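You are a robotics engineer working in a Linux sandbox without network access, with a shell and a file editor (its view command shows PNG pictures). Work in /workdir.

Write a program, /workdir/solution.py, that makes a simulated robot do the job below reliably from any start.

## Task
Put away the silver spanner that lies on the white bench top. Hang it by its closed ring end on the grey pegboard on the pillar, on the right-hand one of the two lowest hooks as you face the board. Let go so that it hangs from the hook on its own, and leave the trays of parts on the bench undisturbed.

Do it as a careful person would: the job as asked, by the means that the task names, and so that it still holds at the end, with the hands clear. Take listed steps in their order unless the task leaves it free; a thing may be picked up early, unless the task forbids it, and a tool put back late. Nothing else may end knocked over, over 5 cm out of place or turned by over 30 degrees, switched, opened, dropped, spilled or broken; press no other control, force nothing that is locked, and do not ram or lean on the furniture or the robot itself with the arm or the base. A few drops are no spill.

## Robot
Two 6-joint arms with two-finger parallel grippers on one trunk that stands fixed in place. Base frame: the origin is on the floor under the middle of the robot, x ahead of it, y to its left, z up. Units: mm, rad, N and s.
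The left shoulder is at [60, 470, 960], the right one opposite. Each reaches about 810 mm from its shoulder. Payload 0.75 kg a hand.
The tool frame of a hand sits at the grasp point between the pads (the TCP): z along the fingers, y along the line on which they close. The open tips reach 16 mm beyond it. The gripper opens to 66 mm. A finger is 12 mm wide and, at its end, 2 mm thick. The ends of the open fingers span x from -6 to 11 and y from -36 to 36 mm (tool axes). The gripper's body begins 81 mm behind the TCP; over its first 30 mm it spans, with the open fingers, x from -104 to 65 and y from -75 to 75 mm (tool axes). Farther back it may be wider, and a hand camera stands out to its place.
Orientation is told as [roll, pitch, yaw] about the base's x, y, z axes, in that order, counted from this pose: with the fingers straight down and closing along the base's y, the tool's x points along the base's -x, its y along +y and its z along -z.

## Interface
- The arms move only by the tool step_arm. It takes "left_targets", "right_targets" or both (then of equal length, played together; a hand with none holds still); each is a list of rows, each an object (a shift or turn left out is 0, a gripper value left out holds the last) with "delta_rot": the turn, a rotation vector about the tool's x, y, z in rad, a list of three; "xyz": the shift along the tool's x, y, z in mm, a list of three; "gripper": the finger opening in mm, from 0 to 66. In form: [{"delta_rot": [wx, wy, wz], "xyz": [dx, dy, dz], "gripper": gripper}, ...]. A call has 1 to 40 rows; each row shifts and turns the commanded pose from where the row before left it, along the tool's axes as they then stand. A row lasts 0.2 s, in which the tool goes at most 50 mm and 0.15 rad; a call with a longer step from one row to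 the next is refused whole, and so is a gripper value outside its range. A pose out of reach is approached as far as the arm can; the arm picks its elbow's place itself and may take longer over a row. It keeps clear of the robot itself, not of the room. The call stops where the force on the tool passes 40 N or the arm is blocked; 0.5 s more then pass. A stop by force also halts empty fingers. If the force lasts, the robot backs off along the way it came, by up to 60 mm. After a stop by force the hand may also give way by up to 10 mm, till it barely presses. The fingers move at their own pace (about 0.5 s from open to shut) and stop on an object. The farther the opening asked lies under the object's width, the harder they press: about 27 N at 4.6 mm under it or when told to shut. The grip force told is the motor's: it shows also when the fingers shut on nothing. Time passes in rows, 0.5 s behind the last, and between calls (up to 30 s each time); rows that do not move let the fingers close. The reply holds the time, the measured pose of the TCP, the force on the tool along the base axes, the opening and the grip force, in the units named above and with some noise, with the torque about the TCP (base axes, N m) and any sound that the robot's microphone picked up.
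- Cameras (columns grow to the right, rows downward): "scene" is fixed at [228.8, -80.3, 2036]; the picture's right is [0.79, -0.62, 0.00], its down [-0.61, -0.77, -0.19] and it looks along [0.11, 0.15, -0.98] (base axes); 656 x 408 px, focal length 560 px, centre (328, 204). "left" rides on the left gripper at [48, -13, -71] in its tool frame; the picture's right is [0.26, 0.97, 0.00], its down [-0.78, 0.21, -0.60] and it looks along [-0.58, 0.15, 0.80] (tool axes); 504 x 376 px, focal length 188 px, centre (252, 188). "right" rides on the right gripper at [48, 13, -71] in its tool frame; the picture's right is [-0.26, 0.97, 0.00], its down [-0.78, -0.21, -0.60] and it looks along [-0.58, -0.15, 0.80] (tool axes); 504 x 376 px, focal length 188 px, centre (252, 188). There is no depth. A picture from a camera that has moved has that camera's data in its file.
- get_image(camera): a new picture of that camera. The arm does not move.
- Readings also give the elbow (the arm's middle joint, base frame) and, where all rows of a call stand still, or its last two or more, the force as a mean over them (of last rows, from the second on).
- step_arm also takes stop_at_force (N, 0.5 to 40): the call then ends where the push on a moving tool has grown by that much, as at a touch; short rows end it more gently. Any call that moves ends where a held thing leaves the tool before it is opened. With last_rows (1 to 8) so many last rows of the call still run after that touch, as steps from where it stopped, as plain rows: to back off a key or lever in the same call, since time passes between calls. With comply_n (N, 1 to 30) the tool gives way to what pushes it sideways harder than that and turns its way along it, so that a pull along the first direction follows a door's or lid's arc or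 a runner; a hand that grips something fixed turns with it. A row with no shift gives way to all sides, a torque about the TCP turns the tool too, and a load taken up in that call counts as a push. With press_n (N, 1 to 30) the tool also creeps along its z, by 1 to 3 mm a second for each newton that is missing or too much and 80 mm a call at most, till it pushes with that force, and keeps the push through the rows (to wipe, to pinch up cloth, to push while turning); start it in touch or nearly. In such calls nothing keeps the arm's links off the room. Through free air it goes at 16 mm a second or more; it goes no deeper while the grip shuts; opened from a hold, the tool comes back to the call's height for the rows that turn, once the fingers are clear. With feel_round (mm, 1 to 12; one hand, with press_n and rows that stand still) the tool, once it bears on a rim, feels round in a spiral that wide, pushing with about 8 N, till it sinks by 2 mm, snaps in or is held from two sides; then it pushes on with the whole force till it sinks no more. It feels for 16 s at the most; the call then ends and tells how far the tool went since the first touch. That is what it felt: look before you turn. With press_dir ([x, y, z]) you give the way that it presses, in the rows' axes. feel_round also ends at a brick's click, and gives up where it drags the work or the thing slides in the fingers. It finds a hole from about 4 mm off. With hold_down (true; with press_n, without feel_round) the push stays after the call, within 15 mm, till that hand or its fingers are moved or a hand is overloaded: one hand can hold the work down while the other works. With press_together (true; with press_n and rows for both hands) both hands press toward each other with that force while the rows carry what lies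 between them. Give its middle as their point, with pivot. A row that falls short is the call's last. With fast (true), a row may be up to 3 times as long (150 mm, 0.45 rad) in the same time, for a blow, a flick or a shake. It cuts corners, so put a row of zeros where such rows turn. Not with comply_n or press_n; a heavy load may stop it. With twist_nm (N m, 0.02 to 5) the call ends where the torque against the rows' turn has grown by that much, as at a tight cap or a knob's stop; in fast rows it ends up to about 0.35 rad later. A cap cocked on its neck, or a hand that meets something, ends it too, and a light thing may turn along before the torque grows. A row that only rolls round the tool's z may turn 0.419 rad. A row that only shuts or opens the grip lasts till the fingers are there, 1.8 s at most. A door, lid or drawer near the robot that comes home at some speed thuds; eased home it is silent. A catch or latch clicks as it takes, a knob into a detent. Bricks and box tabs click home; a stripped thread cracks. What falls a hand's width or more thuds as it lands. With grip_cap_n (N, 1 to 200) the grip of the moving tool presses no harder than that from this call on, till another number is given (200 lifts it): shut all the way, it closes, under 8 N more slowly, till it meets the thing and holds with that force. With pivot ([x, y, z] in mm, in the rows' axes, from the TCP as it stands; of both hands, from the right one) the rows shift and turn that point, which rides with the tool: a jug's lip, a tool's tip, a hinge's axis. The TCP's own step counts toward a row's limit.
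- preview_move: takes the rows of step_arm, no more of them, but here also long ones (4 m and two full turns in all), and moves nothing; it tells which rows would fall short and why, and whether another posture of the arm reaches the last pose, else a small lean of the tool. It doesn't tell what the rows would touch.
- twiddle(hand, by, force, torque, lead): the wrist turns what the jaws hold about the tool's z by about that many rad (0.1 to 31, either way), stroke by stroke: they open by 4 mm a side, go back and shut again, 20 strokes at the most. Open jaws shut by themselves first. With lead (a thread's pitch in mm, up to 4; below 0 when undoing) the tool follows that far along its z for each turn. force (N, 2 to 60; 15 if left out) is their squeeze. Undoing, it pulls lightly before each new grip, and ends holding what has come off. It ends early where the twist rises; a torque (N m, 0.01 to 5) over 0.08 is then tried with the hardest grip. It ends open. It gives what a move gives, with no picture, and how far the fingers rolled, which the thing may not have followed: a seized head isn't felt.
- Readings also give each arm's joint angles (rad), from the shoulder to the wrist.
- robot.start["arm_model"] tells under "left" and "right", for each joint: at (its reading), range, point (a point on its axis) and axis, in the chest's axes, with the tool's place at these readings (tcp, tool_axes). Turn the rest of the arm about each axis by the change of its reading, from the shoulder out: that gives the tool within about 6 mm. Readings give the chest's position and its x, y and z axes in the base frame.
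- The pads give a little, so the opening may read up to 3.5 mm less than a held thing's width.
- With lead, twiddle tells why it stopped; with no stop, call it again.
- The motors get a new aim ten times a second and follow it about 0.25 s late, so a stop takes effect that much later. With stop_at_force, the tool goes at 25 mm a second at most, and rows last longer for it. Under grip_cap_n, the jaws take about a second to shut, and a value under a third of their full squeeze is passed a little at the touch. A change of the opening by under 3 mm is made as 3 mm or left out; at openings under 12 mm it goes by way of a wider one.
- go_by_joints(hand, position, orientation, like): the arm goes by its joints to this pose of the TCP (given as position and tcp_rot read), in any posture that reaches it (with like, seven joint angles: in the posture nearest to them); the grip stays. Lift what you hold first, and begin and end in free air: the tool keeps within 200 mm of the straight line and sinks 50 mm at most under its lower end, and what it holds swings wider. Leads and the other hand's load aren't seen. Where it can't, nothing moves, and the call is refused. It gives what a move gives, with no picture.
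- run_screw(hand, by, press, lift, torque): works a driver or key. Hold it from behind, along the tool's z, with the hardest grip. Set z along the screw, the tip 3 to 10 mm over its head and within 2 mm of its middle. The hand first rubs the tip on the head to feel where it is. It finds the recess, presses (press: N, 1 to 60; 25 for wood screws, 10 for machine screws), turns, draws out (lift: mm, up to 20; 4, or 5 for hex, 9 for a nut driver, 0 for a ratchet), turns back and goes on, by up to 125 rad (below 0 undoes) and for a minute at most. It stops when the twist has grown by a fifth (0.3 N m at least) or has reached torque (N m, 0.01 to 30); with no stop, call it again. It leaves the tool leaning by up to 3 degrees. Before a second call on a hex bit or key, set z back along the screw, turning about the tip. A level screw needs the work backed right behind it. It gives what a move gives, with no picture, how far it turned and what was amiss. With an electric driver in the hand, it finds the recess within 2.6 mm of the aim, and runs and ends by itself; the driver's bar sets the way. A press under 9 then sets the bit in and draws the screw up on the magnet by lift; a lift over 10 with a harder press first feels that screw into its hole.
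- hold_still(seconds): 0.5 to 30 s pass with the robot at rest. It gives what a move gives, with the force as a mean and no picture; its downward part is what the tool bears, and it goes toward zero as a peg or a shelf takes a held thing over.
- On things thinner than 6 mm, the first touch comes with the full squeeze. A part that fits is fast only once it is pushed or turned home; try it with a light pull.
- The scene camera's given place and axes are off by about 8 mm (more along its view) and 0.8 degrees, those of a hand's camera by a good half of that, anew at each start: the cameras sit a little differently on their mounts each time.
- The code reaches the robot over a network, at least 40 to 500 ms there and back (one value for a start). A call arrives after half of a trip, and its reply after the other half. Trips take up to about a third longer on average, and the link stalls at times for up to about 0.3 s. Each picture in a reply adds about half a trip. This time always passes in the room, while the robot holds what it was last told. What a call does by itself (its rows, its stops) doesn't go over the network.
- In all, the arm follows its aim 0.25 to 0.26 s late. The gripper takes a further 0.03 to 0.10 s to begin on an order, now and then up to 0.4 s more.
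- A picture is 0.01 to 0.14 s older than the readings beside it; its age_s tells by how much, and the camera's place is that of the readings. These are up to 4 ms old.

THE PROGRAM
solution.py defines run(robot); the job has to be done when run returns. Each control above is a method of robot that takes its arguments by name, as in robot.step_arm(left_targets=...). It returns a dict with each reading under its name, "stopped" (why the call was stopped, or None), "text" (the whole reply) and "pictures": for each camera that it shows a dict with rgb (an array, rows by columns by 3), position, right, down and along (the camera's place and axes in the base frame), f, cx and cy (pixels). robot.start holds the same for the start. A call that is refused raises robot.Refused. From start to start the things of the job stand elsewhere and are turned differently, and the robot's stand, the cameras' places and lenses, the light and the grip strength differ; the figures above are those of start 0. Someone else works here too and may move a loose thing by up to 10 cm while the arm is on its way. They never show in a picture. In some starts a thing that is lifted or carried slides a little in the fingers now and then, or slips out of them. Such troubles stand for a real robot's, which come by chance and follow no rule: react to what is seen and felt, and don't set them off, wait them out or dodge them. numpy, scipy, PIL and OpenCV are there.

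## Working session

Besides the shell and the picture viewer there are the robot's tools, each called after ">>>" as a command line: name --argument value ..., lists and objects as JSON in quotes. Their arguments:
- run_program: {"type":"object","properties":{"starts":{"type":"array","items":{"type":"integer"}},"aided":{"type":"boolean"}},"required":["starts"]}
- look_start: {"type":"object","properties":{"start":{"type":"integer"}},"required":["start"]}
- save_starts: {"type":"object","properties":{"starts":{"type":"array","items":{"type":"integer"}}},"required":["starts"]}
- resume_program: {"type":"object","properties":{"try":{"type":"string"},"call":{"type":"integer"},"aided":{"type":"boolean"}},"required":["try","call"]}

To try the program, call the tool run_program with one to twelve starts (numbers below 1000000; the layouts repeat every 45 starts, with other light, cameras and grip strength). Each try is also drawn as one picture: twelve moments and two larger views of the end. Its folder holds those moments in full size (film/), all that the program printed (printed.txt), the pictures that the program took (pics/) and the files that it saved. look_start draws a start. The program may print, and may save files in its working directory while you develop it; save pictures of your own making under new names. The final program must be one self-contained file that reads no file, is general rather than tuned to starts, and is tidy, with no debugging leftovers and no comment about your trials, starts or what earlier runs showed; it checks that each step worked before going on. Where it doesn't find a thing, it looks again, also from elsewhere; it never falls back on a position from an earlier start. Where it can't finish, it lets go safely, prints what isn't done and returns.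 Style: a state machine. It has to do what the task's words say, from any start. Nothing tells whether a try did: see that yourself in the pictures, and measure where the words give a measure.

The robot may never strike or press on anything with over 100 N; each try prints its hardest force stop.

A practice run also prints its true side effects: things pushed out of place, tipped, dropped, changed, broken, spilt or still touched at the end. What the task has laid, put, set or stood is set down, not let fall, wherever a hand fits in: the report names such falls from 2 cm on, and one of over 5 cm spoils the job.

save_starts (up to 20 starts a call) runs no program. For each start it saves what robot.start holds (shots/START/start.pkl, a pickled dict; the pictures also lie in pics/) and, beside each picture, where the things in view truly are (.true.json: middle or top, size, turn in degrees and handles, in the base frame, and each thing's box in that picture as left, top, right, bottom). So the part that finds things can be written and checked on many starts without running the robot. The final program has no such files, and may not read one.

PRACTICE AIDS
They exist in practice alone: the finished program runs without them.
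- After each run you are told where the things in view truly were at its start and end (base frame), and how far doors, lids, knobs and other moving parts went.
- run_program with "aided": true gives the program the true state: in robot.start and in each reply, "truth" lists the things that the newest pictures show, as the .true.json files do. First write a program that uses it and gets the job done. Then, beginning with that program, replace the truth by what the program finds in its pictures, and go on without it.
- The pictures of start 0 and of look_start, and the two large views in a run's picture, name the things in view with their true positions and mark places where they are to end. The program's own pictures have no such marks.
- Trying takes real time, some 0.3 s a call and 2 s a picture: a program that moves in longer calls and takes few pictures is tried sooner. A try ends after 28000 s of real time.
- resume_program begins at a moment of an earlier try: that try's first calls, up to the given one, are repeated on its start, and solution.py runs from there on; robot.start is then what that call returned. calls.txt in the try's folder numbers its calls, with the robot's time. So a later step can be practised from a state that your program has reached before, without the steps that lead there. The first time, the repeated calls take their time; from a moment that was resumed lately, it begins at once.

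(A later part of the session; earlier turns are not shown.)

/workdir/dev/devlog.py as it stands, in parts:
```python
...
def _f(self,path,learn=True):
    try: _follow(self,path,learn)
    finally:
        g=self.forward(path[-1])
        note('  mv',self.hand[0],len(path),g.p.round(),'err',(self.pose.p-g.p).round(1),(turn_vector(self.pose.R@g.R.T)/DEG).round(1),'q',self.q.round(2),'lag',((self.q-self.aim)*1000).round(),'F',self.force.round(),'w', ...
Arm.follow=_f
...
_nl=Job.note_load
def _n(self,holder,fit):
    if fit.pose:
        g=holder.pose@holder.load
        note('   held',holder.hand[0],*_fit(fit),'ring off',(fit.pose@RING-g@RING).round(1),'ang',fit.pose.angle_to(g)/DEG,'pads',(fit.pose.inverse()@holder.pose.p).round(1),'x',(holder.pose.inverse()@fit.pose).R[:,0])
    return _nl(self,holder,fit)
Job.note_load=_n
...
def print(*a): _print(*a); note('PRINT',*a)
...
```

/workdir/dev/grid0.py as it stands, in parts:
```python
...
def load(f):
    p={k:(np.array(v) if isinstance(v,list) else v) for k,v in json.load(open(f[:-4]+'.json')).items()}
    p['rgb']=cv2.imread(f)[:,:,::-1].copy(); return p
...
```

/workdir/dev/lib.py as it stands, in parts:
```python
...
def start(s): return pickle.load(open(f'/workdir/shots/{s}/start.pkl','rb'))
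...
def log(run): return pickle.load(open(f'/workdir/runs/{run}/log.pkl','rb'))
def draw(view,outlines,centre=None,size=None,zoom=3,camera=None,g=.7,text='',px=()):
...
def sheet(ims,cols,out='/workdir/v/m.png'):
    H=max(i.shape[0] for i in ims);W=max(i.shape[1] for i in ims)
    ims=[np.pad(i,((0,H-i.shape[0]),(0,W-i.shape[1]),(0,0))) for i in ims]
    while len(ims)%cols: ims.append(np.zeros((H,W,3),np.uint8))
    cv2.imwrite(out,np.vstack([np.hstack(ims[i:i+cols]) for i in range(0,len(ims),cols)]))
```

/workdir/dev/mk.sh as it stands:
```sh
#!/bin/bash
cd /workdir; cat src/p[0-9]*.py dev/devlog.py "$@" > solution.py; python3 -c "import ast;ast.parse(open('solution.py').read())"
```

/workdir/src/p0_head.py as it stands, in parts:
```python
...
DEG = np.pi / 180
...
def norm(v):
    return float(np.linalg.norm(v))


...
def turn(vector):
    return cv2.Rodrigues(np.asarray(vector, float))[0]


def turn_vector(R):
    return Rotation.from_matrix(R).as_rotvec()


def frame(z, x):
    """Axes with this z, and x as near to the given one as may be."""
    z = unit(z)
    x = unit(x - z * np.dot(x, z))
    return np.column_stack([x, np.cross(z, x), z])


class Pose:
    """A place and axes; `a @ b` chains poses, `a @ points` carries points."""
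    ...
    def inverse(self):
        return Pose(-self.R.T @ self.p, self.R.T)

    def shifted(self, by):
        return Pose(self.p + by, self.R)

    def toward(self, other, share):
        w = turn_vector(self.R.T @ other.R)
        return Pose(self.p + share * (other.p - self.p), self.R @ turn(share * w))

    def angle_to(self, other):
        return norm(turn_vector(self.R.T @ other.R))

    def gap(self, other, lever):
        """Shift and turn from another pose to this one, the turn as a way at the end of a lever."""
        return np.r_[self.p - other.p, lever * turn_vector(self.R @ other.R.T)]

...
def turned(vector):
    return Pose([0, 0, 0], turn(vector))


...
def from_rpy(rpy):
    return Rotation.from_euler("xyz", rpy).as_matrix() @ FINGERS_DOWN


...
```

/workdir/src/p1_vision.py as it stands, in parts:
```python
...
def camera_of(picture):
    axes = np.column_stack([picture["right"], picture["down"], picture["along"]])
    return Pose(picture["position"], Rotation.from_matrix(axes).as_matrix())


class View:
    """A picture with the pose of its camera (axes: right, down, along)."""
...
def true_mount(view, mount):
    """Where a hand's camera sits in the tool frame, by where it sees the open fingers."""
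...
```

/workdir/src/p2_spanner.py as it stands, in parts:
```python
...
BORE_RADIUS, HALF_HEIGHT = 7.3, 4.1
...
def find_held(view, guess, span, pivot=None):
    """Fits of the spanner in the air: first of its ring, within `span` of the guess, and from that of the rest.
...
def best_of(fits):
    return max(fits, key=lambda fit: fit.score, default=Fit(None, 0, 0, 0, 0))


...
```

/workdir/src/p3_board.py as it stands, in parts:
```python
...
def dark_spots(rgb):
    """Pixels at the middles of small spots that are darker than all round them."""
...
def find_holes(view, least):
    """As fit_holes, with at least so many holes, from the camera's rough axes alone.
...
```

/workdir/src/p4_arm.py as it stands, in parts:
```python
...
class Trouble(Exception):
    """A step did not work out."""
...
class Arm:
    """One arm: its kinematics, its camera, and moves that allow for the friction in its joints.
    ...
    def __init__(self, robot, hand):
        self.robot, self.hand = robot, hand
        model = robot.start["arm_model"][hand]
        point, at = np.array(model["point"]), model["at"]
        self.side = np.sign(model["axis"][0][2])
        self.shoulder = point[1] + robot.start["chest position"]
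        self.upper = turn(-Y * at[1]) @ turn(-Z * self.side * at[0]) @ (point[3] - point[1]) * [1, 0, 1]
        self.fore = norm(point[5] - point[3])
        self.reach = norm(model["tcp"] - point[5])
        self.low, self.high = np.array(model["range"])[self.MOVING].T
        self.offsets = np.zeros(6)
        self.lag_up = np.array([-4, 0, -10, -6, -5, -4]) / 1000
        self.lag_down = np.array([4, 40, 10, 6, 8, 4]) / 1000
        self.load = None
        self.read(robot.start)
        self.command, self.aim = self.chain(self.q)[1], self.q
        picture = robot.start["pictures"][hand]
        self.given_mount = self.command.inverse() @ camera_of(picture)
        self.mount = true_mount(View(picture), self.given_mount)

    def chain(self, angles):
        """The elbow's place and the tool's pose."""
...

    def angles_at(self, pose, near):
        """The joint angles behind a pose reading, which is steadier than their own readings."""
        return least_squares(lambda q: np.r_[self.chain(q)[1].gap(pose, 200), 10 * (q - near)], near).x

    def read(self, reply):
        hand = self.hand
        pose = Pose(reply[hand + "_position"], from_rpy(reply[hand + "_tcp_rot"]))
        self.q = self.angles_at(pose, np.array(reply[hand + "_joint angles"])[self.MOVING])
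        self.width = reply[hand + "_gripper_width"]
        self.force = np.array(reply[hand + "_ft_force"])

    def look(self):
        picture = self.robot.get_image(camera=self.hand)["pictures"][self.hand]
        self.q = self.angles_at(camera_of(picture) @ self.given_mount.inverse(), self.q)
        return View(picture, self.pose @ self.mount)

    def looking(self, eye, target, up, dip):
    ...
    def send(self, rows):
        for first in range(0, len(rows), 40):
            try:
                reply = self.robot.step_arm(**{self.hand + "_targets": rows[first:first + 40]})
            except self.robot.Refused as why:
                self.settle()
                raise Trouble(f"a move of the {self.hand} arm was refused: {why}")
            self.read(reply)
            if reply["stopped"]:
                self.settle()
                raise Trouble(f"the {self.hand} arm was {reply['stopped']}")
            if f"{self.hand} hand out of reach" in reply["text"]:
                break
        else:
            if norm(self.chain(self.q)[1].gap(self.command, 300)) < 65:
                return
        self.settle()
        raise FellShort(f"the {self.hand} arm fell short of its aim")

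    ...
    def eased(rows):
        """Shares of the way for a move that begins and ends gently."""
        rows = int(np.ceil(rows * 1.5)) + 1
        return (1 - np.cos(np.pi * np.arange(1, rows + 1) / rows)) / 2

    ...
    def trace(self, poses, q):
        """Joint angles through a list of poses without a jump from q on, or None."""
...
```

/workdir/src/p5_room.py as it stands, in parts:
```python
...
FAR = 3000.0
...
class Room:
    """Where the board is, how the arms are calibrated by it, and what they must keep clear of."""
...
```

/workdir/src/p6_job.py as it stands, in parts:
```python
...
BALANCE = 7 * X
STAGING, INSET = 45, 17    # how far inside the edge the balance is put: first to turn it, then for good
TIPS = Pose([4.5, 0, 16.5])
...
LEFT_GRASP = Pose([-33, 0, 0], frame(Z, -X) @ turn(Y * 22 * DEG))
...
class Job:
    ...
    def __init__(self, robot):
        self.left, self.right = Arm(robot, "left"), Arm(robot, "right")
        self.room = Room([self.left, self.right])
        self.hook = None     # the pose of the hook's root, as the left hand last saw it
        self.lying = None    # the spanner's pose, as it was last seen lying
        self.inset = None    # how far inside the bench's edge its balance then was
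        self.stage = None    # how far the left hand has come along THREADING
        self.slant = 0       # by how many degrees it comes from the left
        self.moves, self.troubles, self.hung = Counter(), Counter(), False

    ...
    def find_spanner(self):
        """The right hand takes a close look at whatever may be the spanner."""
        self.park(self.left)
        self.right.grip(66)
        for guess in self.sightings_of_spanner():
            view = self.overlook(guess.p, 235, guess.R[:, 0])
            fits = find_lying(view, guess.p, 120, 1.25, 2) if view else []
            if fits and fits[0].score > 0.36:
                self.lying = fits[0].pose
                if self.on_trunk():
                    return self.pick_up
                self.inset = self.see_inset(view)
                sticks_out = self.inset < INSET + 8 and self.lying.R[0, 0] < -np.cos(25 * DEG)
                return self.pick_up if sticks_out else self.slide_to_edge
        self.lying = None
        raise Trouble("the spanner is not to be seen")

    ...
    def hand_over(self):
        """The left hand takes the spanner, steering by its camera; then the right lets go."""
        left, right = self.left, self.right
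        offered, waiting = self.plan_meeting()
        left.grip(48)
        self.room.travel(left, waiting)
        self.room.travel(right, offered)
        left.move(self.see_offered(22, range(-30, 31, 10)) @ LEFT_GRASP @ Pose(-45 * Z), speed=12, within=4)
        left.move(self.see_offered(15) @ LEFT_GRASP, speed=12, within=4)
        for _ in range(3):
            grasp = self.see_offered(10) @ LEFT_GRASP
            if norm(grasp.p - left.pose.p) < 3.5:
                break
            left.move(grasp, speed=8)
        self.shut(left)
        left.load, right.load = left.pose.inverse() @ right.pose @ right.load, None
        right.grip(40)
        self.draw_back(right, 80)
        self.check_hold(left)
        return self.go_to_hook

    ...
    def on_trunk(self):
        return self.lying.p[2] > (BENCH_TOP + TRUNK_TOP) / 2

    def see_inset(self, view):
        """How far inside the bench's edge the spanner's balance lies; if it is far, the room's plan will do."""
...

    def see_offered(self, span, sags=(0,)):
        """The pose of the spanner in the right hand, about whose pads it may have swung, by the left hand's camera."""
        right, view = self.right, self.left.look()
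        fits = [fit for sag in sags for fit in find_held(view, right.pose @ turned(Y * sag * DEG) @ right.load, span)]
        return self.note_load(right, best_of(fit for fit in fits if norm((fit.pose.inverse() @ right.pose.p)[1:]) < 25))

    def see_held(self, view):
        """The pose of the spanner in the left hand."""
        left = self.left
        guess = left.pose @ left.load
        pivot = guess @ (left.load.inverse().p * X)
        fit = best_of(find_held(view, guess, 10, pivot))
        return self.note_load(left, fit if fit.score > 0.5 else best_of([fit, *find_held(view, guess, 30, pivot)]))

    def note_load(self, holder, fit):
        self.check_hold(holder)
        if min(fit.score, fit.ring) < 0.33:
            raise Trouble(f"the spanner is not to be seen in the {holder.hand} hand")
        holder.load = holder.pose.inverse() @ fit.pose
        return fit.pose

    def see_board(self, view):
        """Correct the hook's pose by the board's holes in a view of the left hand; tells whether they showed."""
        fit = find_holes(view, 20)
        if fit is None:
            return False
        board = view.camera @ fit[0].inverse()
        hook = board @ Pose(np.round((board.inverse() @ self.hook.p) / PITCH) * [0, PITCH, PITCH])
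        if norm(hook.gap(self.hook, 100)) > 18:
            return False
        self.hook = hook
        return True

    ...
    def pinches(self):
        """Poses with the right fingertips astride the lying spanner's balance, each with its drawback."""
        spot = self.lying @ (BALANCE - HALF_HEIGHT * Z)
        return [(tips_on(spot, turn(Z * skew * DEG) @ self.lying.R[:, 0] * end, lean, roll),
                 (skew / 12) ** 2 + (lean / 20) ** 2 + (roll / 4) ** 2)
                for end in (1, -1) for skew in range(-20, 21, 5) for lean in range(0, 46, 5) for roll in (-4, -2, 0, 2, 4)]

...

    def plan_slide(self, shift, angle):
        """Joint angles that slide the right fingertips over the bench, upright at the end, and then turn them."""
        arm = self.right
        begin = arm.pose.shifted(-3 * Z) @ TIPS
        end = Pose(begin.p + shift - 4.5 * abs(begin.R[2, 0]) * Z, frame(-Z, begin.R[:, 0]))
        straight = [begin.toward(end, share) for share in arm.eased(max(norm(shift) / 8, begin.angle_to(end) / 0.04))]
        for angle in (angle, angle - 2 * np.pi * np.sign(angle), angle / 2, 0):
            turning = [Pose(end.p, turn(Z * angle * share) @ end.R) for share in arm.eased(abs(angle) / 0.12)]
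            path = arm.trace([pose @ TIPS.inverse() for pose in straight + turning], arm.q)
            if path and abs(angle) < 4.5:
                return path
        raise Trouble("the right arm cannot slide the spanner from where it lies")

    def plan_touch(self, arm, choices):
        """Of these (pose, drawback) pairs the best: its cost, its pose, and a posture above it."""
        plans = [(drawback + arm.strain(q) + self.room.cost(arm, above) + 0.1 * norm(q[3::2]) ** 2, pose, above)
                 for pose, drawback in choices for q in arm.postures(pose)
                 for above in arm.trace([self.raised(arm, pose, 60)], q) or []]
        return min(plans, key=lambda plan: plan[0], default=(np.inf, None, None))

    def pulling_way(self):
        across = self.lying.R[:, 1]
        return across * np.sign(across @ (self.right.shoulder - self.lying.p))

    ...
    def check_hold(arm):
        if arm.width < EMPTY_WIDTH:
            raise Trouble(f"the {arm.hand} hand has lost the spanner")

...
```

```bash
cd /workdir && python3 - <<'E'
exec(open('/workdir/dev/lib.py').read())
M={'left':[],'right':[]}
for s in range(0,30,2):
    rb=type('R',(),{})(); rb.start=start(s); out=[]
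    for h in('left','right'):
        a=Arm(rb,h); M[h].append(a.given_mount); out+=[a.given_mount.p.round(1),(turn_vector(M[h][0].R.T@a.given_mount.R)/DEG).round(2),(a.mount.p-a.given_mount.p).round(1),'|']
    print(s,*out, rb.start['left_position'], rb.start['left_tcp_rot'])
E
cat runs/039_start13/pics/000_left.json
```

```text
0 [ 48.9 -12.8 -70.3] [0. 0. 0.] [ 1.3  4.4 -2.3] | [ 48.3  13.6 -70.8] [0. 0. 0.] [0.8 6.8 5.8] | [300.2, 470.2, 1157.6] [-0.002, 0.009, -0.002]
2 [ 48.5 -11.8 -70.2] [ 0.08 -0.13 -0.03] [ 4.   2.9 -9. ] | [ 47.4  13.9 -70.8] [-0.04 -0.07 -0.05] [-2.9 -1.8 -3.3] | [300.4, 469.6, 1158.5] [0.0, 0.005, 0.002]
4 [ 48.7 -13.6 -69.9] [ 0.02 -0.18 -0.11] [1.2 2.5 4.9] | [ 49.   13.3 -70.7] [-0.15 -0.12 -0.1 ] [-2.5  0.1  4.4] | [300.1, 470.4, 1158.0] [0.0, 0.007, 0.0]
6 [ 47.6 -12.4 -70. ] [-0.06 -0.08 -0.07] [-5.7 -3.   0.1] | [ 47.2  12.2 -70.8] [-0.11 -0.01 -0.12] [ 3.9 -2.9 -1.2] | [300.7, 470.7, 1157.7] [0.0, 0.009, 0.0]
8 [ 47.5 -11.7 -70. ] [-0.06 -0.25  0.01] [ 2.5 -3.3  5. ] | [ 47.3  12.4 -70.6] [-0.1  -0.17 -0.05] [-1.2 -3.7  8.7] | [300.6, 469.7, 1158.3] [0.002, 0.007, 0.002]
10 [ 47.5 -13.2 -70.1] [ 0.06 -0.27  0.11] [ 5.  -1.1 -2.4] | [ 48.5  12.2 -70.4] [-0.01 -0.21 -0.  ] [ 3.8  2.5 -1.2] | [300.1, 469.9, 1158.1] [0.0, 0.007, -0.001]
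12 [ 48.5 -13.1 -70.2] [-0.03 -0.28  0.07] [ 3.9  0.7 -1.3] | [ 48.6  13.2 -70.6] [-0.18 -0.12  0.11] [ 4.6 -3.4 -2.6] | [300.1, 469.9, 1158.1] [0.002, 0.007, 0.002]
14 [ 49.3 -12.5 -70. ] [-0.01 -0.21 -0.05] [ 0.5 -1.3  2. ] | [ 48.3  13.6 -70.8] [-0.12 -0.08 -0.11] [-0.   0.7  3. ] | [300.4, 469.5, 1158.4] [0.0, 0.005, 0.002]
16 [ 48.5 -13.  -70.5] [ 0.11 -0.3   0.13] [ 0.4  8.3 -3.5] | [ 48.8  13.1 -71. ] [-0.04 -0.26  0.08] [-8.  -0.2  2.4] | [285.5, 551.6, 1157.9] [-0.003, 0.007, 0.002]
18 [ 48.8 -13.2 -70.1] [-0.06 -0.36  0.08] [ 1.4 -3.8 -6.6] | [ 49.   12.9 -70.9] [-0.18 -0.2   0.14] [ 3.6 -4.3 -2. ] | [300.2, 470.4, 1158.3] [0.0, 0.005, -0.002]
20 [ 47.5 -12.9 -70. ] [ 0.04 -0.14 -0.08] [ 3.7  4.4 -0.6] | [ 47.9  11.9 -70.8] [-0.03 -0.15 -0.13] [ 4.7 -0.9 -4.2] | [300.5, 470.3, 1158.3] [-0.001, 0.007, -0.002]
22 [ 48.8 -13.1 -70.1] [-0.02 -0.28  0.01] [-4.4  2.2 -3.4] | [ 48.9  13.4 -70.6] [-0.24 -0.22  0.04] [ 3.   0.4 -5.9] | [300.5, 470.2, 1158.0] [0.0, 0.007, 0.004]
24 [ 49.1 -12.4 -69.9] [-0.01 -0.24 -0.04] [-7.3 -0.3 -1.6] | [ 48.7  13.5 -70.8] [-0.17 -0.08 -0.15] [-3.  -3.8  2.4] | [300.4, 470.3, 1158.1] [0.002, 0.007, 0.002]
26 [ 48.7 -13.1 -70. ] [ 0.07 -0.21  0.01] [ 2.8 -0.9 -1.3] | [ 48.8  13.1 -70.4] [-0.03 -0.16 -0.03] [ 2.1 -0.9  0. ] | [300.5, 469.7, 1158.2] [0.002, 0.007, 0.002]
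28 [ 48.  -13.4 -70.6] [ 0.02 -0.29  0.06] [ 4.1  2.9 -2.9] | [ 48.7  12.2 -70.7] [-0.08 -0.13 -0.02] [-1.2  5.2 -5.3] | [300.6, 469.6, 1158.1] [0.002, 0.005, 0.002]
{"position": [252.0, 456.3, 1228.3], "right": [-0.2577, 0.9662, 0.0035], "down": [0.7782, 0.2054, 0.5934], "along": [0.5727, 0.1556, -0.8049], "f": 188.1, "cx": 252.0, "cy": 188.0, "age_s": 0.05}
```

```bash
cd /workdir && python3 - <<'E'
p='src/p4_arm.py'; s=open(p).read()
s=s.replace('''        self.load = None
        self.read(robot.start)
''','''        self.load, self.partner = None, None
        self.read(robot.start)
''')
s=s.replace('''        self.given_mount = self.command.inverse() @ camera_of(picture)
        self.mount = true_mount(View(picture), self.given_mount)
''','''        self.mount = true_mount(View(picture), self.command.inverse() @ camera_of(picture))
''')
s=s.replace('''        picture = self.robot.get_image(camera=self.hand)["pictures"][self.hand]
        self.q = self.angles_at(camera_of(picture) @ self.given_mount.inverse(), self.q)
        return View(picture, self.pose @ self.mount)
''','''        return View(self.robot.get_image(camera=self.hand)["pictures"][self.hand], self.pose @ self.mount)
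''')
s=s.replace('''            self.read(reply)
            if reply["stopped"]:''','''            self.read(reply)
            self.partner.read(reply)
            if reply["stopped"]:''')
a=s.index('    def angles_at'); b=s.index('    def look(')
s=s[:a]+'''    def read(self, reply):
        """Take the readings; the joint angles are fitted to the tool's pose, which is read more steadily."""
        pose = Pose(reply[self.hand + "_position"], from_rpy(reply[self.hand + "_tcp_rot"]))
        near = np.array(reply[self.hand + "_joint angles"])[self.MOVING]
        self.q = least_squares(lambda q: np.r_[self.chain(q)[1].gap(pose, 200), 10 * (q - near)], near).x
        self.width = reply[self.hand + "_gripper_width"]

'''+s[b:]
open(p,'w').write(s)

p='src/p6_job.py'; s=open(p).read()
s=s.replace('''        self.room = Room([self.left, self.right])
''','''        self.left.partner, self.right.partner = self.right, self.left
        self.room = Room([self.left, self.right])
''')
a=s.index('    def see_offered('); b=s.index('    def see_board(')
s=s[:a]+'''    def see_offered(self, span, sags=(0,)):
        """The pose of the spanner in the right hand, about whose pads it may have swung, by the left hand's camera."""
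        right, view = self.right, self.left.look()
        fits = [fit for sag in sags for fit in find_held(view, right.pose @ turned(Y * sag * DEG) @ right.load, span)]
        fit = best_of(fit for fit in fits if norm((fit.pose.inverse() @ right.pose.p)[1:]) < 22)
        return self.note_load(right, fit, fit.score > 0.38)

    def see_held(self, view):
        """The pose of the spanner in the left hand."""
        left = self.left
        guess = left.pose @ left.load
        pivot = guess @ (left.load.inverse().p * X)
        fit = best_of(find_held(view, guess, 10, pivot))
        if fit.score < 0.5:
            fit = best_of([fit, *find_held(view, guess, 30, pivot)])
        return self.note_load(left, fit, min(fit.score, fit.ring) > 0.33)

    def note_load(self, holder, fit, plain):
        self.check_hold(holder)
        if not plain:
            raise Trouble(f"the spanner is not to be seen in the {holder.hand} hand")
        holder.load = holder.pose.inverse() @ fit.pose
        return fit.pose

'''+s[b:]
s=s.replace("range(-30, 31, 10)) @ LEFT_GRASP","range(-40, 21, 10)) @ LEFT_GRASP")
a=s.index('    def plan_slide('); b=s.index('    def plan_touch(')
s=s[:a]+'''    def plan_slide(self, shift, angle):
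        """Joint angles that draw the right fingertips over the bench, upright at the end, and then turn them.

        The ring is thicker than the shaft. Where it may have to come back over the edge, it is lifted clear for that.
        """
        arm, inward = self.right, max(shift[0], 0) * X
        begin = arm.pose.shifted(-3 * Z) @ TIPS
        upright = Pose(begin.p + shift - inward - 4.5 * abs(begin.R[2, 0]) * Z, frame(-Z, begin.R[:, 0]))
        rows = max(norm(shift) / 8, begin.angle_to(upright) / 0.04)
        drawing = [begin.toward(upright, share) for share in arm.eased(rows)]
        for angle in (angle, angle - 2 * np.pi * np.sign(angle), angle / 2, 0):
            turning = [Pose(upright.p + inward * share, turn(Z * angle * share) @ upright.R)
                       for share in arm.eased(max(abs(angle) / 0.12, inward[0] / 8))]
            if abs(angle) > 95 * DEG or inward[0] > 6:
                hop = 13 * Z * arm.eased(2)[:, None]
                turning = [*map(upright.shifted, hop), *(pose.shifted(hop[-1]) for pose in turning),
                           *map(turning[-1].shifted, hop[-1] - hop)]
            path = arm.trace([pose @ TIPS.inverse() for pose in drawing + turning], arm.q)
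            if path and abs(angle) < 4.5:
                return path
        raise Trouble("the right arm cannot slide the spanner from where it lies")

'''+s[b:]
s=s.replace('''        """Poses with the right fingertips astride the lying spanner's balance, each with its drawback."""
        spot = self.lying @ (BALANCE - HALF_HEIGHT * Z)
''','''        """Poses with the right fingertips astride the spanner's balance and within the edge, each with its drawback."""
        inward = self.lying.R[:, 1] * np.sign(self.lying.R[0, 1])
        spot = self.lying @ (BALANCE - HALF_HEIGHT * Z) + inward * np.clip(8 + 26 * inward[0] - self.inset, 0, 12)
''')
s=s.replace('''                if self.on_trunk():
                    return self.pick_up
                self.inset = self.see_inset(view)
                sticks_out = self.inset < INSET + 8 and self.lying.R[0, 0] < -np.cos(25 * DEG)
                return self.pick_up if sticks_out else self.slide_to_edge
''','''                self.inset = FAR if self.on_trunk() else self.see_inset(view)
                sticks_out = self.inset < INSET + 8 and self.lying.R[0, 0] < -np.cos(25 * DEG)
                return self.pick_up if sticks_out or self.on_trunk() else self.slide_to_edge
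''')
open(p,'w').write(s)

p='dev/devlog.py'; s=open(p).read()
s=s.replace("def _n(self,holder,fit):","def _n(self,holder,fit,plain):").replace("_nl(self,holder,fit)","_nl(self,holder,fit,plain)")
s=s.replace("'F',self.force.round(),","'F',np.round(self.robot.last.get(self.hand+'_ft_force',[0,0,0])),")
open(p,'w').write(s)
E
grep -n "force\|given_mount\|angles_at" src/*.py; dev/mk.sh; python3 - <<'E'
exec(open('/workdir/dev/lib.py').read())
# which sign of sag gives in-hand x = [0.87,0,0.5]?
print(turn(Y*-30*DEG)@X)
E
```

```text
[0.87 0.   0.5 ]
```

>>> run_program --starts '[0,11,14,24,25,15,16,17,19,22,23,27]' --aided true

```text
start 0: the program ran to its end; ended at 311 s after 132 calls; force stops 0; side effects: none; picture: runs/040_start0/film.png
truly, at the start (base frame, mm): spanner middle [593.0, -192.0, 804.0], turned -20.0 degrees; bottom right pegboard hook top [429.0, 141.0, 1227.0], turned -90.0 degrees
truly, at the end (base frame, mm): spanner middle [432.0, 142.0, 1145.0], turned 155.0 degrees; bottom right pegboard hook top [429.0, 141.0, 1227.0], turned -90.0 degrees; machine fan switch middle [682.0, -10.0, 1255.0], turned to -0.0 degrees (shut 0.0, open 90.0)
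truly, parts that move: machine fan switch turns from 0 (shut) to 90 (open) degrees: -0 at the start, -0 to -0 on the way, -0 at the end; aisle fan switch turns from 0 (shut) to 90 (open) degrees: 0 at the start, 0 to 0 on the way, 0 at the end
The spanner hangs on the hook.
find_boar find_hook find_span slide_to_ find_span slide_to_ find_span pick_up hand_over go_to_hoo thread lower_on_ let_go check_han t=310

start 11: the program ran to its end; ended at 268 s after 131 calls; force stops 0; side effects: none; picture: runs/040_start11/film.png
truly, at the start (base frame, mm): spanner middle [517.0, -197.0, 804.0], turned 1.0 degrees; bottom right pegboard hook top [379.0, 141.0, 1227.0], turned -90.0 degrees
truly, at the end (base frame, mm): spanner middle [380.0, 142.0, 1145.0], turned 168.0 degrees; bottom right pegboard hook top [379.0, 141.0, 1227.0], turned -90.0 degrees; machine fan switch middle [632.0, -10.0, 1255.0], turned to -0.0 degrees (shut 0.0, open 90.0)
truly, parts that move: machine fan switch turns from 0 (shut) to 90 (open) degrees: -0 at the start, -0 to -0 on the way, -0 at the end
The spanner hangs on the hook.
find_boar find_hook find_span slide_to_ find_span slide_to_ find_span pick_up hand_over go_to_hoo thread lower_on_ let_go check_han t=268

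start 14: the program ran to its end; ended at 329 s after 145 calls; force stops 0; side effects: none; picture: runs/040_start14/film.png
truly, at the start (base frame, mm): spanner middle [645.0, -151.0, 804.0], turned -48.0 degrees; bottom right pegboard hook top [429.0, 91.0, 1227.0], turned -90.0 degrees
truly, at the end (base frame, mm): spanner middle [433.0, 92.0, 1144.0], turned 163.0 degrees; bottom right pegboard hook top [429.0, 91.0, 1227.0], turned -90.0 degrees; machine fan switch middle [682.0, -60.0, 1255.0], turned to -0.0 degrees (shut 0.0, open 90.0)
truly, parts that move: machine fan switch turns from 0 (shut) to 90 (open) degrees: -0 at the start, -0 to -0 on the way, -0 at the end; aisle fan switch turns from 0 (shut) to 90 (open) degrees: 0 at the start, 0 to 0 on the way, 0 at the end
The spanner hangs on the hook.
find_boar find_hook find_span slide_to_ pull_clos find_span slide_to_ find_span slide_to_ find_span pick_up hand_over go_to_hoo thread lower_on_ let_go check_han t=329

start 24: the program ran to its end; ended at 297 s after 126 calls; force stops 0; side effects: none; picture: runs/040_start24/film.png
truly, at the start (base frame, mm): spanner middle [656.0, -267.0, 804.0], turned -22.0 degrees; bottom right pegboard hook top [429.0, 141.0, 1227.0], turned -90.0 degrees
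truly, at the end (base frame, mm): spanner middle [434.0, 142.0, 1144.0], turned 161.0 degrees; bottom right pegboard hook top [429.0, 141.0, 1227.0], turned -90.0 degrees
truly, parts that move: machine fan switch turns from 0 (shut) to 90 (open) degrees: -0 at the start, -0 to -0 on the way, -0 at the end
The spanner hangs on the hook.
find_boar find_hook find_span slide_to_ find_span slide_to_ find_span pick_up hand_over go_to_hoo thread lower_on_ let_go check_han t=297

start 25: the program ran to its end; ended at 271 s after 130 calls; force stops 0; side effects: none; picture: runs/040_start25/film.png
truly, at the start (base frame, mm): spanner middle [545.0, -363.0, 804.0], turned -45.0 degrees; bottom right pegboard hook top [379.0, 91.0, 1227.0], turned -90.0 degrees
truly, at the end (base frame, mm): spanner middle [380.0, 92.0, 1145.0], turned 155.0 degrees; bottom right pegboard hook top [379.0, 91.0, 1227.0], turned -90.0 degrees; machine fan switch middle [632.0, -60.0, 1255.0], turned to -0.0 degrees (shut 0.0, open 90.0)
truly, parts that move: machine fan switch turns from 0 (shut) to 90 (open) degrees: -0 at the start, -0 to -0 on the way, -0 at the end
The spanner hangs on the hook.
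find_boar find_hook find_span slide_to_ find_span slide_to_ find_span pick_up hand_over go_to_hoo thread lower_on_ let_go check_han t=271

start 15: the program ran to its end; ended at 285 s after 126 calls; force stops 0; side effects: none; picture: runs/040_start15/film.png
truly, at the start (base frame, mm): spanner middle [597.0, -174.0, 804.0], turned 74.0 degrees; bottom right pegboard hook top [379.0, 141.0, 1227.0], turned -90.0 degrees
truly, at the end (base frame, mm): spanner middle [383.0, 141.0, 1145.0], turned 174.0 degrees; bottom right pegboard hook top [379.0, 141.0, 1227.0], turned -90.0 degrees; machine fan switch middle [632.0, -10.0, 1255.0], turned to -0.0 degrees (shut 0.0, open 90.0)
truly, parts that move: machine fan switch turns from 0 (shut) to 90 (open) degrees: -0 at the start, -0 to -0 on the way, -0 at the end
The spanner hangs on the hook.
find_boar find_hook find_span slide_to_ find_span slide_to_ find_span pick_up hand_over go_to_hoo thread lower_on_ let_go check_han t=284

start 16: the program ran to its end; ended at 335 s after 141 calls; force stops 0; side effects: none; picture: runs/040_start16/film.png
truly, at the start (base frame, mm): spanner middle [431.0, -112.0, 804.0], turned 79.0 degrees; bottom right pegboard hook top [229.0, 141.0, 1227.0], turned -90.0 degrees
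truly, at the end (base frame, mm): spanner middle [234.0, 142.0, 1145.0], turned 154.0 degrees; bottom right pegboard hook top [229.0, 141.0, 1227.0], turned -90.0 degrees
truly, parts that move: machine fan switch turns from 0 (shut) to 90 (open) degrees: -0 at the start, -0 to -0 on the way, -0 at the end
Trouble in slide_to_edge: the spanner is no longer where it lay.
The spanner hangs on the hook.
find_boar find_hook find_span slide_to_ recover find_span slide_to_ find_span slide_to_ find_span pick_up hand_over go_to_hoo thread lower_on_ let_go check_han t=334

start 17: the program ran to its end; ended at 270 s after 133 calls; force stops 0; side effects: none; picture: runs/040_start17/film.png
truly, at the start (base frame, mm): spanner middle [605.0, -365.0, 804.0], turned 148.0 degrees; bottom right pegboard hook top [379.0, 91.0, 1227.0], turned -90.0 degrees
truly, at the end (base frame, mm): spanner middle [365.0, 92.0, 1145.0], turned 164.0 degrees; bottom right pegboard hook top [379.0, 91.0, 1227.0], turned -90.0 degrees; machine fan switch middle [632.0, -60.0, 1255.0], turned to -0.0 degrees (shut 0.0, open 90.0)
truly, parts that move: machine fan switch turns from 0 (shut) to 90 (open) degrees: -0 at the start, -0 to -0 on the way, -0 at the end; aisle fan switch turns from 0 (shut) to 90 (open) degrees: 0 at the start, 0 to 0 on the way, 0 at the end
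Trouble in slide_to_edge: the spanner is no longer where it lay.
Trouble in thread: the ring has caught on the hook.
The spanner hangs on the hook.
find_boar find_hook find_span slide_to_ recover find_span slide_to_ find_span slide_to_ find_span pick_up hand_over go_to_hoo thread recover let_go check_han t=270

start 19: the program ran to its end; ended at 290 s after 142 calls; force stops 0; side effects: none; picture: runs/040_start19/film.png
truly, at the start (base frame, mm): spanner middle [575.0, -91.0, 804.0], turned 78.0 degrees; bottom right pegboard hook top [379.0, 141.0, 1227.0], turned -90.0 degrees
truly, at the end (base frame, mm): spanner middle [381.0, 142.0, 1145.0], turned 167.0 degrees; bottom right pegboard hook top [379.0, 141.0, 1227.0], turned -90.0 degrees; machine fan switch middle [632.0, -10.0, 1255.0], turned to -0.0 degrees (shut 0.0, open 90.0)
truly, parts that move: machine fan switch turns from 0 (shut) to 90 (open) degrees: -0 at the start, -0 to -0 on the way, -0 at the end; aisle fan switch turns from 0 (shut) to 90 (open) degrees: 0 at the start, 0 to 0 on the way, 0 at the end
Trouble in slide_to_edge: the spanner is no longer where it lay.
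The spanner hangs on the hook.
find_boar find_hook find_span slide_to_ find_span slide_to_ recover find_span slide_to_ find_span pick_up hand_over go_to_hoo thread lower_on_ let_go check_han t=290

start 22: the program ran to its end; ended at 329 s after 136 calls; force stops 0; side effects: none; picture: runs/040_start22/film.png
truly, at the start (base frame, mm): spanner middle [626.0, -337.0, 804.0], turned 133.0 degrees; bottom right pegboard hook top [379.0, 91.0, 1227.0], turned -90.0 degrees
truly, at the end (base frame, mm): spanner middle [384.0, 91.0, 1144.0], turned 176.0 degrees; bottom right pegboard hook top [379.0, 91.0, 1227.0], turned -90.0 degrees; machine fan switch middle [632.0, -60.0, 1255.0], turned to -0.0 degrees (shut 0.0, open 90.0)
truly, parts that move: machine fan switch turns from 0 (shut) to 90 (open) degrees: -0 at the start, -0 to -0 on the way, -0 at the end
Trouble in slide_to_edge: the spanner is no longer where it lay.
The spanner hangs on the hook.
find_boar find_hook find_span slide_to_ recover find_span slide_to_ find_span slide_to_ find_span pick_up hand_over go_to_hoo thread lower_on_ let_go check_han t=329

start 23: the program ran to its end; ended at 312 s after 130 calls; force stops 0; side effects: none; picture: runs/040_start23/film.png
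truly, at the start (base frame, mm): spanner middle [597.0, -410.0, 804.0], turned 138.0 degrees; bottom right pegboard hook top [429.0, 91.0, 1227.0], turned -90.0 degrees
truly, at the end (base frame, mm): spanner middle [417.0, 92.0, 1145.0], turned 161.0 degrees; bottom right pegboard hook top [429.0, 91.0, 1227.0], turned -90.0 degrees; machine fan switch middle [682.0, -60.0, 1255.0], turned to -0.0 degrees (shut 0.0, open 90.0)
truly, parts that move: machine fan switch turns from 0 (shut) to 90 (open) degrees: -0 at the start, -0 to -0 on the way, -0 at the end; aisle fan switch turns from 0 (shut) to 90 (open) degrees: 0 at the start, 0 to 0 on the way, 0 at the end
Trouble in slide_to_edge: the spanner is no longer where it lay.
Trouble in thread: the ring has caught on the hook.
The spanner hangs on the hook.
find_boar find_hook find_span slide_to_ recover find_span slide_to_ find_span slide_to_ find_span pick_up hand_over go_to_hoo thread recover let_go check_han t=311

start 27: the program ran to its end; ended at 284 s after 132 calls; force stops 0; side effects: none; picture: runs/040_start27/film.png
truly, at the start (base frame, mm): spanner middle [661.0, -307.0, 804.0], turned 67.0 degrees; bottom right pegboard hook top [429.0, 141.0, 1227.0], turned -90.0 degrees
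truly, at the end (base frame, mm): spanner middle [433.0, 141.0, 1144.0], turned 175.0 degrees; bottom right pegboard hook top [429.0, 141.0, 1227.0], turned -90.0 degrees; machine fan switch middle [682.0, -10.0, 1255.0], turned to -0.0 degrees (shut 0.0, open 90.0)
truly, parts that move: machine fan switch turns from 0 (shut) to 90 (open) degrees: -0 at the start, -0 to -0 on the way, -0 at the end; aisle fan switch turns from 0 (shut) to 90 (open) degrees: 0 at the start, 0 to 0 on the way, 0 at the end
The spanner hangs on the hook.
find_boar find_hook find_span slide_to_ find_span slide_to_ find_span pick_up hand_over go_to_hoo thread lower_on_ let_go check_han t=284
```

```bash
cd /workdir && cp -r src bak/src4 && python3 dev/brief.py 040 | cut -c1-420; for s in 17 23; do echo "--- $s"; awk '/== thread/{f=1} f&&/see_ring|mv l|PRINT|grip|look/{print}' runs/040_start$s/log.txt | cut -c1-200 | tail -32; done
```

```text
040_start0 in99(593,-20°) r12.8 in37(545,-175°) r13.3 in21(528,-180°) r15.4 l10.4 h0:42,16 h3:42,13 a2.2 a3.4 a1.4 2.3 0.7 0.6 0.4 1.7 2.7 2.4 2.2 2.9 [The spanner hangs on the hook.]
040_start11 in72(517,1°) r12.6 in42(499,-177°) r12.6 in18(473,-176°) r14.6 l11.5 h0:38,12 a3.5 a0.7 1.9 1.9 0.8 1.7 2.1 2.9 3.2 2.6 2.7 [The spanner hangs on the hook.]
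040_start14 in144(645,-48°) PULL in75(572,-48°) r12.6 in44(550,-169°) r13.3 in16(522,-179°) r13.3 l9.9 h0:41,14 a0.6 0.9 0.4 1.9 1.0 1.2 2.9 2.6 3.5 h11:41,12 2.8 [The spanner hangs on the hook.]
040_start15 in148(597,74°) r12.8 in42(500,177°) r13.0 in20(475,-180°) r14.5 l10.5 h0:43,14 a1.2 1.6 1.6 1.4 0.9 0.8 0.5 h10:43,11 0.8 1.9 3.5 [The spanner hangs on the hook.]
040_start16 in137(431,79°) [!slide_to_edge: the spanner is no longer where it lay.] in216(510,84°) r13.1 in43(350,177°) r12.8 in23(329,-178°) r16.0 l10.2 h0:42,16 a1.2 1.0 0.4 1.3 1.7 1.7 1.4 2.1 1.7 3.7 [The spanner hangs on the hook.]
040_start17 in149(605,148°) [!slide_to_edge: the spanner is no longer where it lay.] in115(572,148°) r13.1 in51(508,-179°) r13.1 in20(476,-179°) r14.9 l10.3 h0:40,14 a1.9 4.2 1.3 2.2 0.6 h8:40,11 2.5 1.6 1.3 [!thread: the ring has caught on the hook.] l9.4 [The spanner hangs on the hook.]
040_start19 in123(575,78°) r12.8 in36(494,170°) [!slide_to_edge: the spanner is no longer where it lay.] in47(504,178°) r12.8 in20(477,179°) r15.4 l9.9 h0:41,15 a2.1 a0.8 1.9 3.8 1.1 0.9 2.4 2.2 3.4 2.7 3.2 [The spanner hangs on the hook.]
040_start22 in167(626,133°) [!slide_to_edge: the spanner is no longer where it lay.] in138(596,129°) r12.9 in48(506,179°) r12.6 in21(477,179°) r15.2 l10.4 h0:43,15 a0.9 3.3 1.3 0.4 2.1 1.1 1.2 2.2 1.7 3.7 [The spanner hangs on the hook.]
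040_start23 in91(597,138°) [!slide_to_edge: the spanner is no longer where it lay.] in166(678,138°) r12.7 in59(566,-177°) r13.0 in16(522,-180°) r13.3 l9.9 h0:42,15 a0.3 0.6 1.5 2.4 2.0 2.2 1.3 h10:43,12 7.1 [!thread: the ring has caught on the hook.] l9.3 [The spanner hangs on the hook.]
040_start24 in156(656,-22°) r12.6 in47(556,-172°) r13.0 in20(526,179°) r15.0 l10.2 h0:42,15 a1.1 3.5 0.4 2.7 1.0 2.7 1.9 3.2 2.4 h11:42,13 3.6 [The spanner hangs on the hook.]
040_start25 in98(545,-45°) r13.2 in54(511,-180°) r12.6 in22(478,-180°) r16.8 l10.1 h0:43,14 a0.1 0.5 1.1 0.3 0.5 0.9 4.0 2.9 0.5 4.3 [The spanner hangs on the hook.]
040_start27 in159(661,67°) r12.8 in51(557,171°) r12.8 in22(527,-179°) r15.5 l11.8 h0:39,16 a2.3 a2.1 a1.7 0.3 1.4 1.4 2.7 2.7 3.0 3.3 1.3 3.2 [The spanner hangs on the hook.]
--- 17
[236]    see_ring stage 3 err [ 0.1 -1.5 -2.6] aside 1.9 wire 9.39 inhand [40.   0.2 15.2] [-0.93 -0.   -0.36] drift [ 1.4 -2.2 -1.5]
[238]   mv l 3 [ 307.   96. 1222.] err [ 0.6 -2.8 -4.2] [ 0.5 -0.   0.1] q [ 1.36  0.09  1.24 -0.96  1.49 -2.04] lag [ 2. 32.  8. 12. -1.  1.] F [  2. -18.   9.] w 9.8
[238] look 30 left thread [281.0, 102.0, 1199.0] 167.0 143
[238]    see_ring stage 4 err [-0.4 -3.3 -4.5] aside 4.17 wire 4.18 inhand [40.   0.3 14.7] [-0.94 -0.   -0.35] drift [ 2.  -1.9 -1. ]
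[240]   mv l 3 [ 311.   96. 1216.] err [-1.   0.1  2.2] [-0.3 -0.1 -0. ] q [ 1.35  0.09  1.23 -0.96  1.5  -2.05] lag [ 4. -1. 22.  4. -7.  7.] F [ -3.  15. -11.] w 9.8
[240] look 31 left thread [283.0, 105.0, 1200.0] 168.0 143
[240]    see_ring stage 5 err [-0.5  0.9  2.9] aside 1.32 wire 1.34 inhand [40.   0.2 14.3] [-0.94 -0.   -0.35] drift [ 1.2 -2.5 -1.3]
[243]   mv l 8 [ 317.   94. 1206.] err [ 2.  -2.1 -3.4] [ 0.6 -0.2  0.3] q [ 1.36  0.09  1.34 -1.08  1.44 -1.94] lag [-2. 35.  4.  9.  2. -1.] F [  4. -18.   6.] w 9.8
[243] look 32 left thread [295.0, 101.0, 1180.0] 167.0 135
[243]    see_ring stage 6 err [ 0.6 -2.2 -1.7] aside 2.2 wire 2.22 inhand [40.5  0.2 12.5] [-0.95 -0.01 -0.3 ] drift [ 1.1 -2.6 -1.8]
[247]   mv l 10 [ 325.   93. 1196.] err [ 1.2 -0.5 -0.4] [0.3 0.1 0.5] q [ 1.37  0.09  1.45 -1.22  1.4  -1.78] lag [-2. 31. -4. 15.  9. -7.] F [  2. -13.   4.] w 9.8
[247] look 33 left thread [305.0, 100.0, 1169.0] 168.0 127
[247]    see_ring stage 7 err [ 0.5 -0.4 -0.1] aside 0.57 wire 0.57 inhand [40.4  0.4 12.4] [-0.95 -0.04 -0.3 ] drift [ 1.8 -3.  -2.2]
[251]   mv l 14 [ 335.   90. 1188.] err [ 0.3 -0.6  2.2] [-0.3 -0.1  0.1] q [ 1.37  0.11  1.56 -1.44  1.37 -1.54] lag [-0.  3. -1. 15.  1. -3.] F [ 1. -0.  4.] w 9.7
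[251] look 34 left thread [320.0, 94.0, 1160.0] 172.0 116
[251]    see_ring stage 8 err [-0.  -1.1  2.2] aside 1.5 wire 2.55 inhand [40.3  0.2 11.4] [-0.96 -0.   -0.28] drift [ 1.1 -2.  -2.2]
[255]   mv l 12 [ 347.   91. 1185.] err [ 0.3 -1.1  2.2] [-0.1 -0.2  0.1] q [ 1.35  0.11  1.68 -1.64  1.33 -1.38] lag [ 2. 24. -1. 12.  1. -5.] F [  1. -11.   2.] w 9.6
[255] look 35 left thread [336.0, 95.0, 1155.0] 168.0 107
[255]    see_ring stage 9 err [-0.2 -1.3  0.9] aside 1.32 wire 1.57 inhand [40.3  0.3 12.3] [-0.95 -0.01 -0.3 ] drift [ 2.4 -1.9 -0.8]
[258]   mv l 12 [ 364.   90. 1184.] err [ 0.2 -1.2  0.7] [-0.  -0.4  0.1] q [ 1.3   0.16  1.73 -1.84  1.35 -1.2 ] lag [ 2.  7.  2.  9. -4. -1.] F [-0. -3.  4.] w 9.5
[258] look 36 left thread [360.0, 92.0, 1150.0] 161.0 95
[258]    see_ring stage 10 err [-8.7 -1.1 -0.2] aside 7.77 wire 1.3 inhand [40.7  0.  10.1] [-0.97  0.   -0.25] drift [ 9.1 -2.   0.4]
[258] PRINT Trouble in thread: the ring has caught on the hook.
[260]    grip left 0 9.4
[261]    grip right 48 48.2
[262]   mv l 1 [ 364.   89. 1184.] err [ 0.1 -0.1 -0.1] [ 0.   0.  -0.1] q [ 1.3   0.16  1.74 -1.84  1.35 -1.2 ] lag [ 1.  8.  9.  9. -4. -1.] F [-2.  6. -1.] w 9.4
[264]    grip left 22 22.4
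[266]    grip left 60 60.4
[268]   mv l 7 [ 315.   89. 1175.] err [ 1.9 -2.5 -3.1] [ 0.4 -0.5  0.4] q [ 1.42  0.16  1.79 -1.81  1.49 -1.19] lag [-4. 39.  0. -3. -2.  1.] F [  4. -16.  -1.] w 60.4
[268] look 37 left check_hanging [365.0, 92.0, 1145.0] 164.0 93
[270]   mv l 5 [ 265.   90. 1167.] err [0.  0.4 0.4] [-0.4  0.2  0. ] q [ 1.55  0.13  1.83 -1.75  1.6  -1.18] lag [-4. 36. -1.  1. -2.  4.] F [  2. -14.  -0.] w 60.4
[270] PRINT The spanner hangs on the hook.
--- 23
[270]    see_ring stage 3 err [ 0.2 -0.3 -0.7] aside 0.35 wire 10.83 inhand [42.3  0.1 14.9] [-0.92  0.03 -0.39] drift [2.2 1.8 0.5]
[272]   mv l 4 [ 357.  100. 1217.] err [-0.4 -0.2 -1.2] [-0.1 -0.1 -0.1] q [ 1.23  0.01  1.36  2.24 -1.22  1.  ] lag [ 4. 34.  4.  7. -5.  3.] F [  4. -16.   9.] w 9.6
[272] look 30 left thread [332.0, 106.0, 1200.0] 166.0 141
[272]    see_ring stage 4 err [-0.5 -0.3 -0.1] aside 0.6 wire 3.73 inhand [42.3  0.2 15.2] [-0.92  0.06 -0.39] drift [ 2.5  1.8 -0.7]
[275]   mv l 3 [ 361.  101. 1210.] err [-0.2  0.2 -0.9] [-0.1 -0.1  0. ] q [ 1.21 -0.    1.4   2.24 -1.18  0.99] lag [ 4. 35.  2.  4. -7.  6.] F [  4. -16.   8.] w 9.6
[275] look 31 left thread [336.0, 108.0, 1193.0] 164.0 141
[275]    see_ring stage 5 err [-0.9 -0.2 -1.3] aside 1.44 wire 1.46 inhand [42.3  0.1 14.9] [-0.92  0.05 -0.39] drift [2.8 2.5 0.1]
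[279]   mv l 7 [ 367.  101. 1201.] err [-1.6 -1.1 -0.5] [-0.   0.1 -0.3] q [ 1.22 -0.02  1.5   2.11 -1.11  1.12] lag [  0.  36.  -3.  13. -10.  -3.] F [  6. -13.   6.] w 9.6
[279] look 32 left thread [342.0, 106.0, 1182.0] 164.0 136
[279]    see_ring stage 6 err [-2.5 -0.7 -0.3] aside 2.44 wire 2.44 inhand [42.4  0.1 15. ] [-0.92  0.06 -0.39] drift [ 3.9  1.9 -0.2]
[283]   mv l 13 [ 377.  100. 1191.] err [-2.6 -0.4  2.6] [-0.3 -0.2 -0.5] q [ 1.23 -0.03  1.65  1.82 -1.02  1.35] lag [ 2. 30. -2. 10. -8. -2.] F [  5. -11.   4.] w 9.6
[283] look 33 left thread [355.0, 104.0, 1171.0] 162.0 125
[283]    see_ring stage 7 err [-3.1 -0.5  1.7] aside 1.97 wire 1.98 inhand [42.2  0.  14.6] [-0.92  0.02 -0.39] drift [3.9 2.3 0.8]
[288]   mv l 14 [ 387.   97. 1185.] err [ 0.   0.2 -3.3] [0.6 0.3 0.1] q [ 1.23  0.03  1.74  1.52 -1.05  1.66] lag [ 3.  4. -1. 15.  0. -9.] F [-1.  0.  5.] w 9.3
[288] look 34 left thread [372.0, 100.0, 1156.0] 164.0 115
[288]    see_ring stage 8 err [-0.4  0.  -3. ] aside 1.85 wire 2.22 inhand [42.3  0.1 13.8] [-0.93  0.   -0.37] drift [3.7 2.1 0.5]
[293]   mv l 13 [ 399.   95. 1181.] err [-0.   0.1 -2.7] [ 0.5  0.2 -0. ] q [ 1.18  0.05  1.84  1.22 -1.02  1.95] lag [ 3.  3. -0. 12.  2. -6.] F [ 0. -1.  5.] w 9.3
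[293] look 35 left thread [389.0, 96.0, 1150.0] 166.0 105
[293]    see_ring stage 9 err [ 0.1 -0.5 -1.2] aside 0.68 wire 1.32 inhand [42.6 -0.1 13. ] [-0.93  0.01 -0.35] drift [ 2.4  2.7 -1.2]
[297]   mv l 12 [ 416.   94. 1178.] err [-0.3 -0.4 -1.8] [ 0.4 -0.   0.1] q [ 1.12  0.12  1.88  0.94 -1.09  2.18] lag [ 5.  4. -3. 12. -2. -8.] F [ 0. -0.  7.] w 9.3
[297] look 36 left thread [411.0, 93.0, 1146.0] 161.0 96
[297]    see_ring stage 10 err [-5.2  6.2 -3.2] aside 8.65 wire 7.1 inhand [42.6 -0.3 12.5] [-0.94  0.01 -0.34] drift [ 7.8 -5.5  0.5]
[297] PRINT Trouble in thread: the ring has caught on the hook.
[300]    grip left 0 9.3
[301]    grip right 48 48.0
[303]   mv l 1 [ 416.   94. 1176.] err [0.1 0.1 0. ] [0. 0. 0.] q [ 1.12  0.12  1.88  0.93 -1.09  2.18] lag [ 3.  5. -1.  8. -3. -3.] F [0. 2. 6.] w 9.3
[304]    grip left 22 22.3
[306]    grip left 60 60.5
[308]   mv l 7 [ 369.  106. 1162.] err [-1.6 -0.8 -0.1] [ 0.3  0.  -0.5] q [ 1.23  0.04  2.03  0.98 -1.2   2.19] lag [-1. 33. -0.  4.  8. -5.] F [  8. -13.  -1.] w 60.5
[308] look 37 left check_hanging [417.0, 92.0, 1145.0] 161.0 93
[311]   mv l 4 [ 322.  118. 1150.] err [ 0.3 -0.   1.1] [-0.3 -0.1  0.1] q [ 1.35 -0.01  2.14  1.04 -1.33  2.19] lag [-2. 34. -4.  4.  6. -3.] F [  5. -13.  -2.] w 60.5
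[311] PRINT The spanner hangs on the hook.
```

```bash
cd /workdir && python3 - <<'E'
exec(open('/workdir/dev/lib.py').read())
ims=[]
for run,i in (('040_start17',35),('040_start17',36),('040_start23',35),('040_start23',36)):
    e=log(run)[i]; v=View(e['pic'],Pose(*e['cam'])); f=find_holes(v,20)
    board=v.camera@f[0].inverse()
    print(run,i,len(f[1]),(turn_vector(board.R)/DEG).round(1),board.p.round(1),f[1].min(0),f[1].max(0))
    ims.append(draw(v,[f[1]],zoom=1.8,camera=f[0],px=dark_spots(v.rgb),text=f'{run} {i}'))
sheet(ims,2)
E
```

```text
040_start17 35 51 [0.2 0.3 0.1] [ 434.9  239.1 1142.1] [   0. -250.  -25.] [  0.  50. 125.]
040_start17 36 25 [-0.1  1.1  1.5] [ 437.5  215.7 1166.2] [   0. -125.  -25.] [ 0. 25. 75.]
040_start23 35 39 [-0.4 -1.2  1.5] [ 484.   145.4 1189.6] [   0. -150.  -75.] [ 0. 75. 75.]
040_start23 36 22 [-0.  -0.4  6.2] [ 484.1  144.7 1190.3] [  0. -50. -50.] [ 0. 50. 50.]
```

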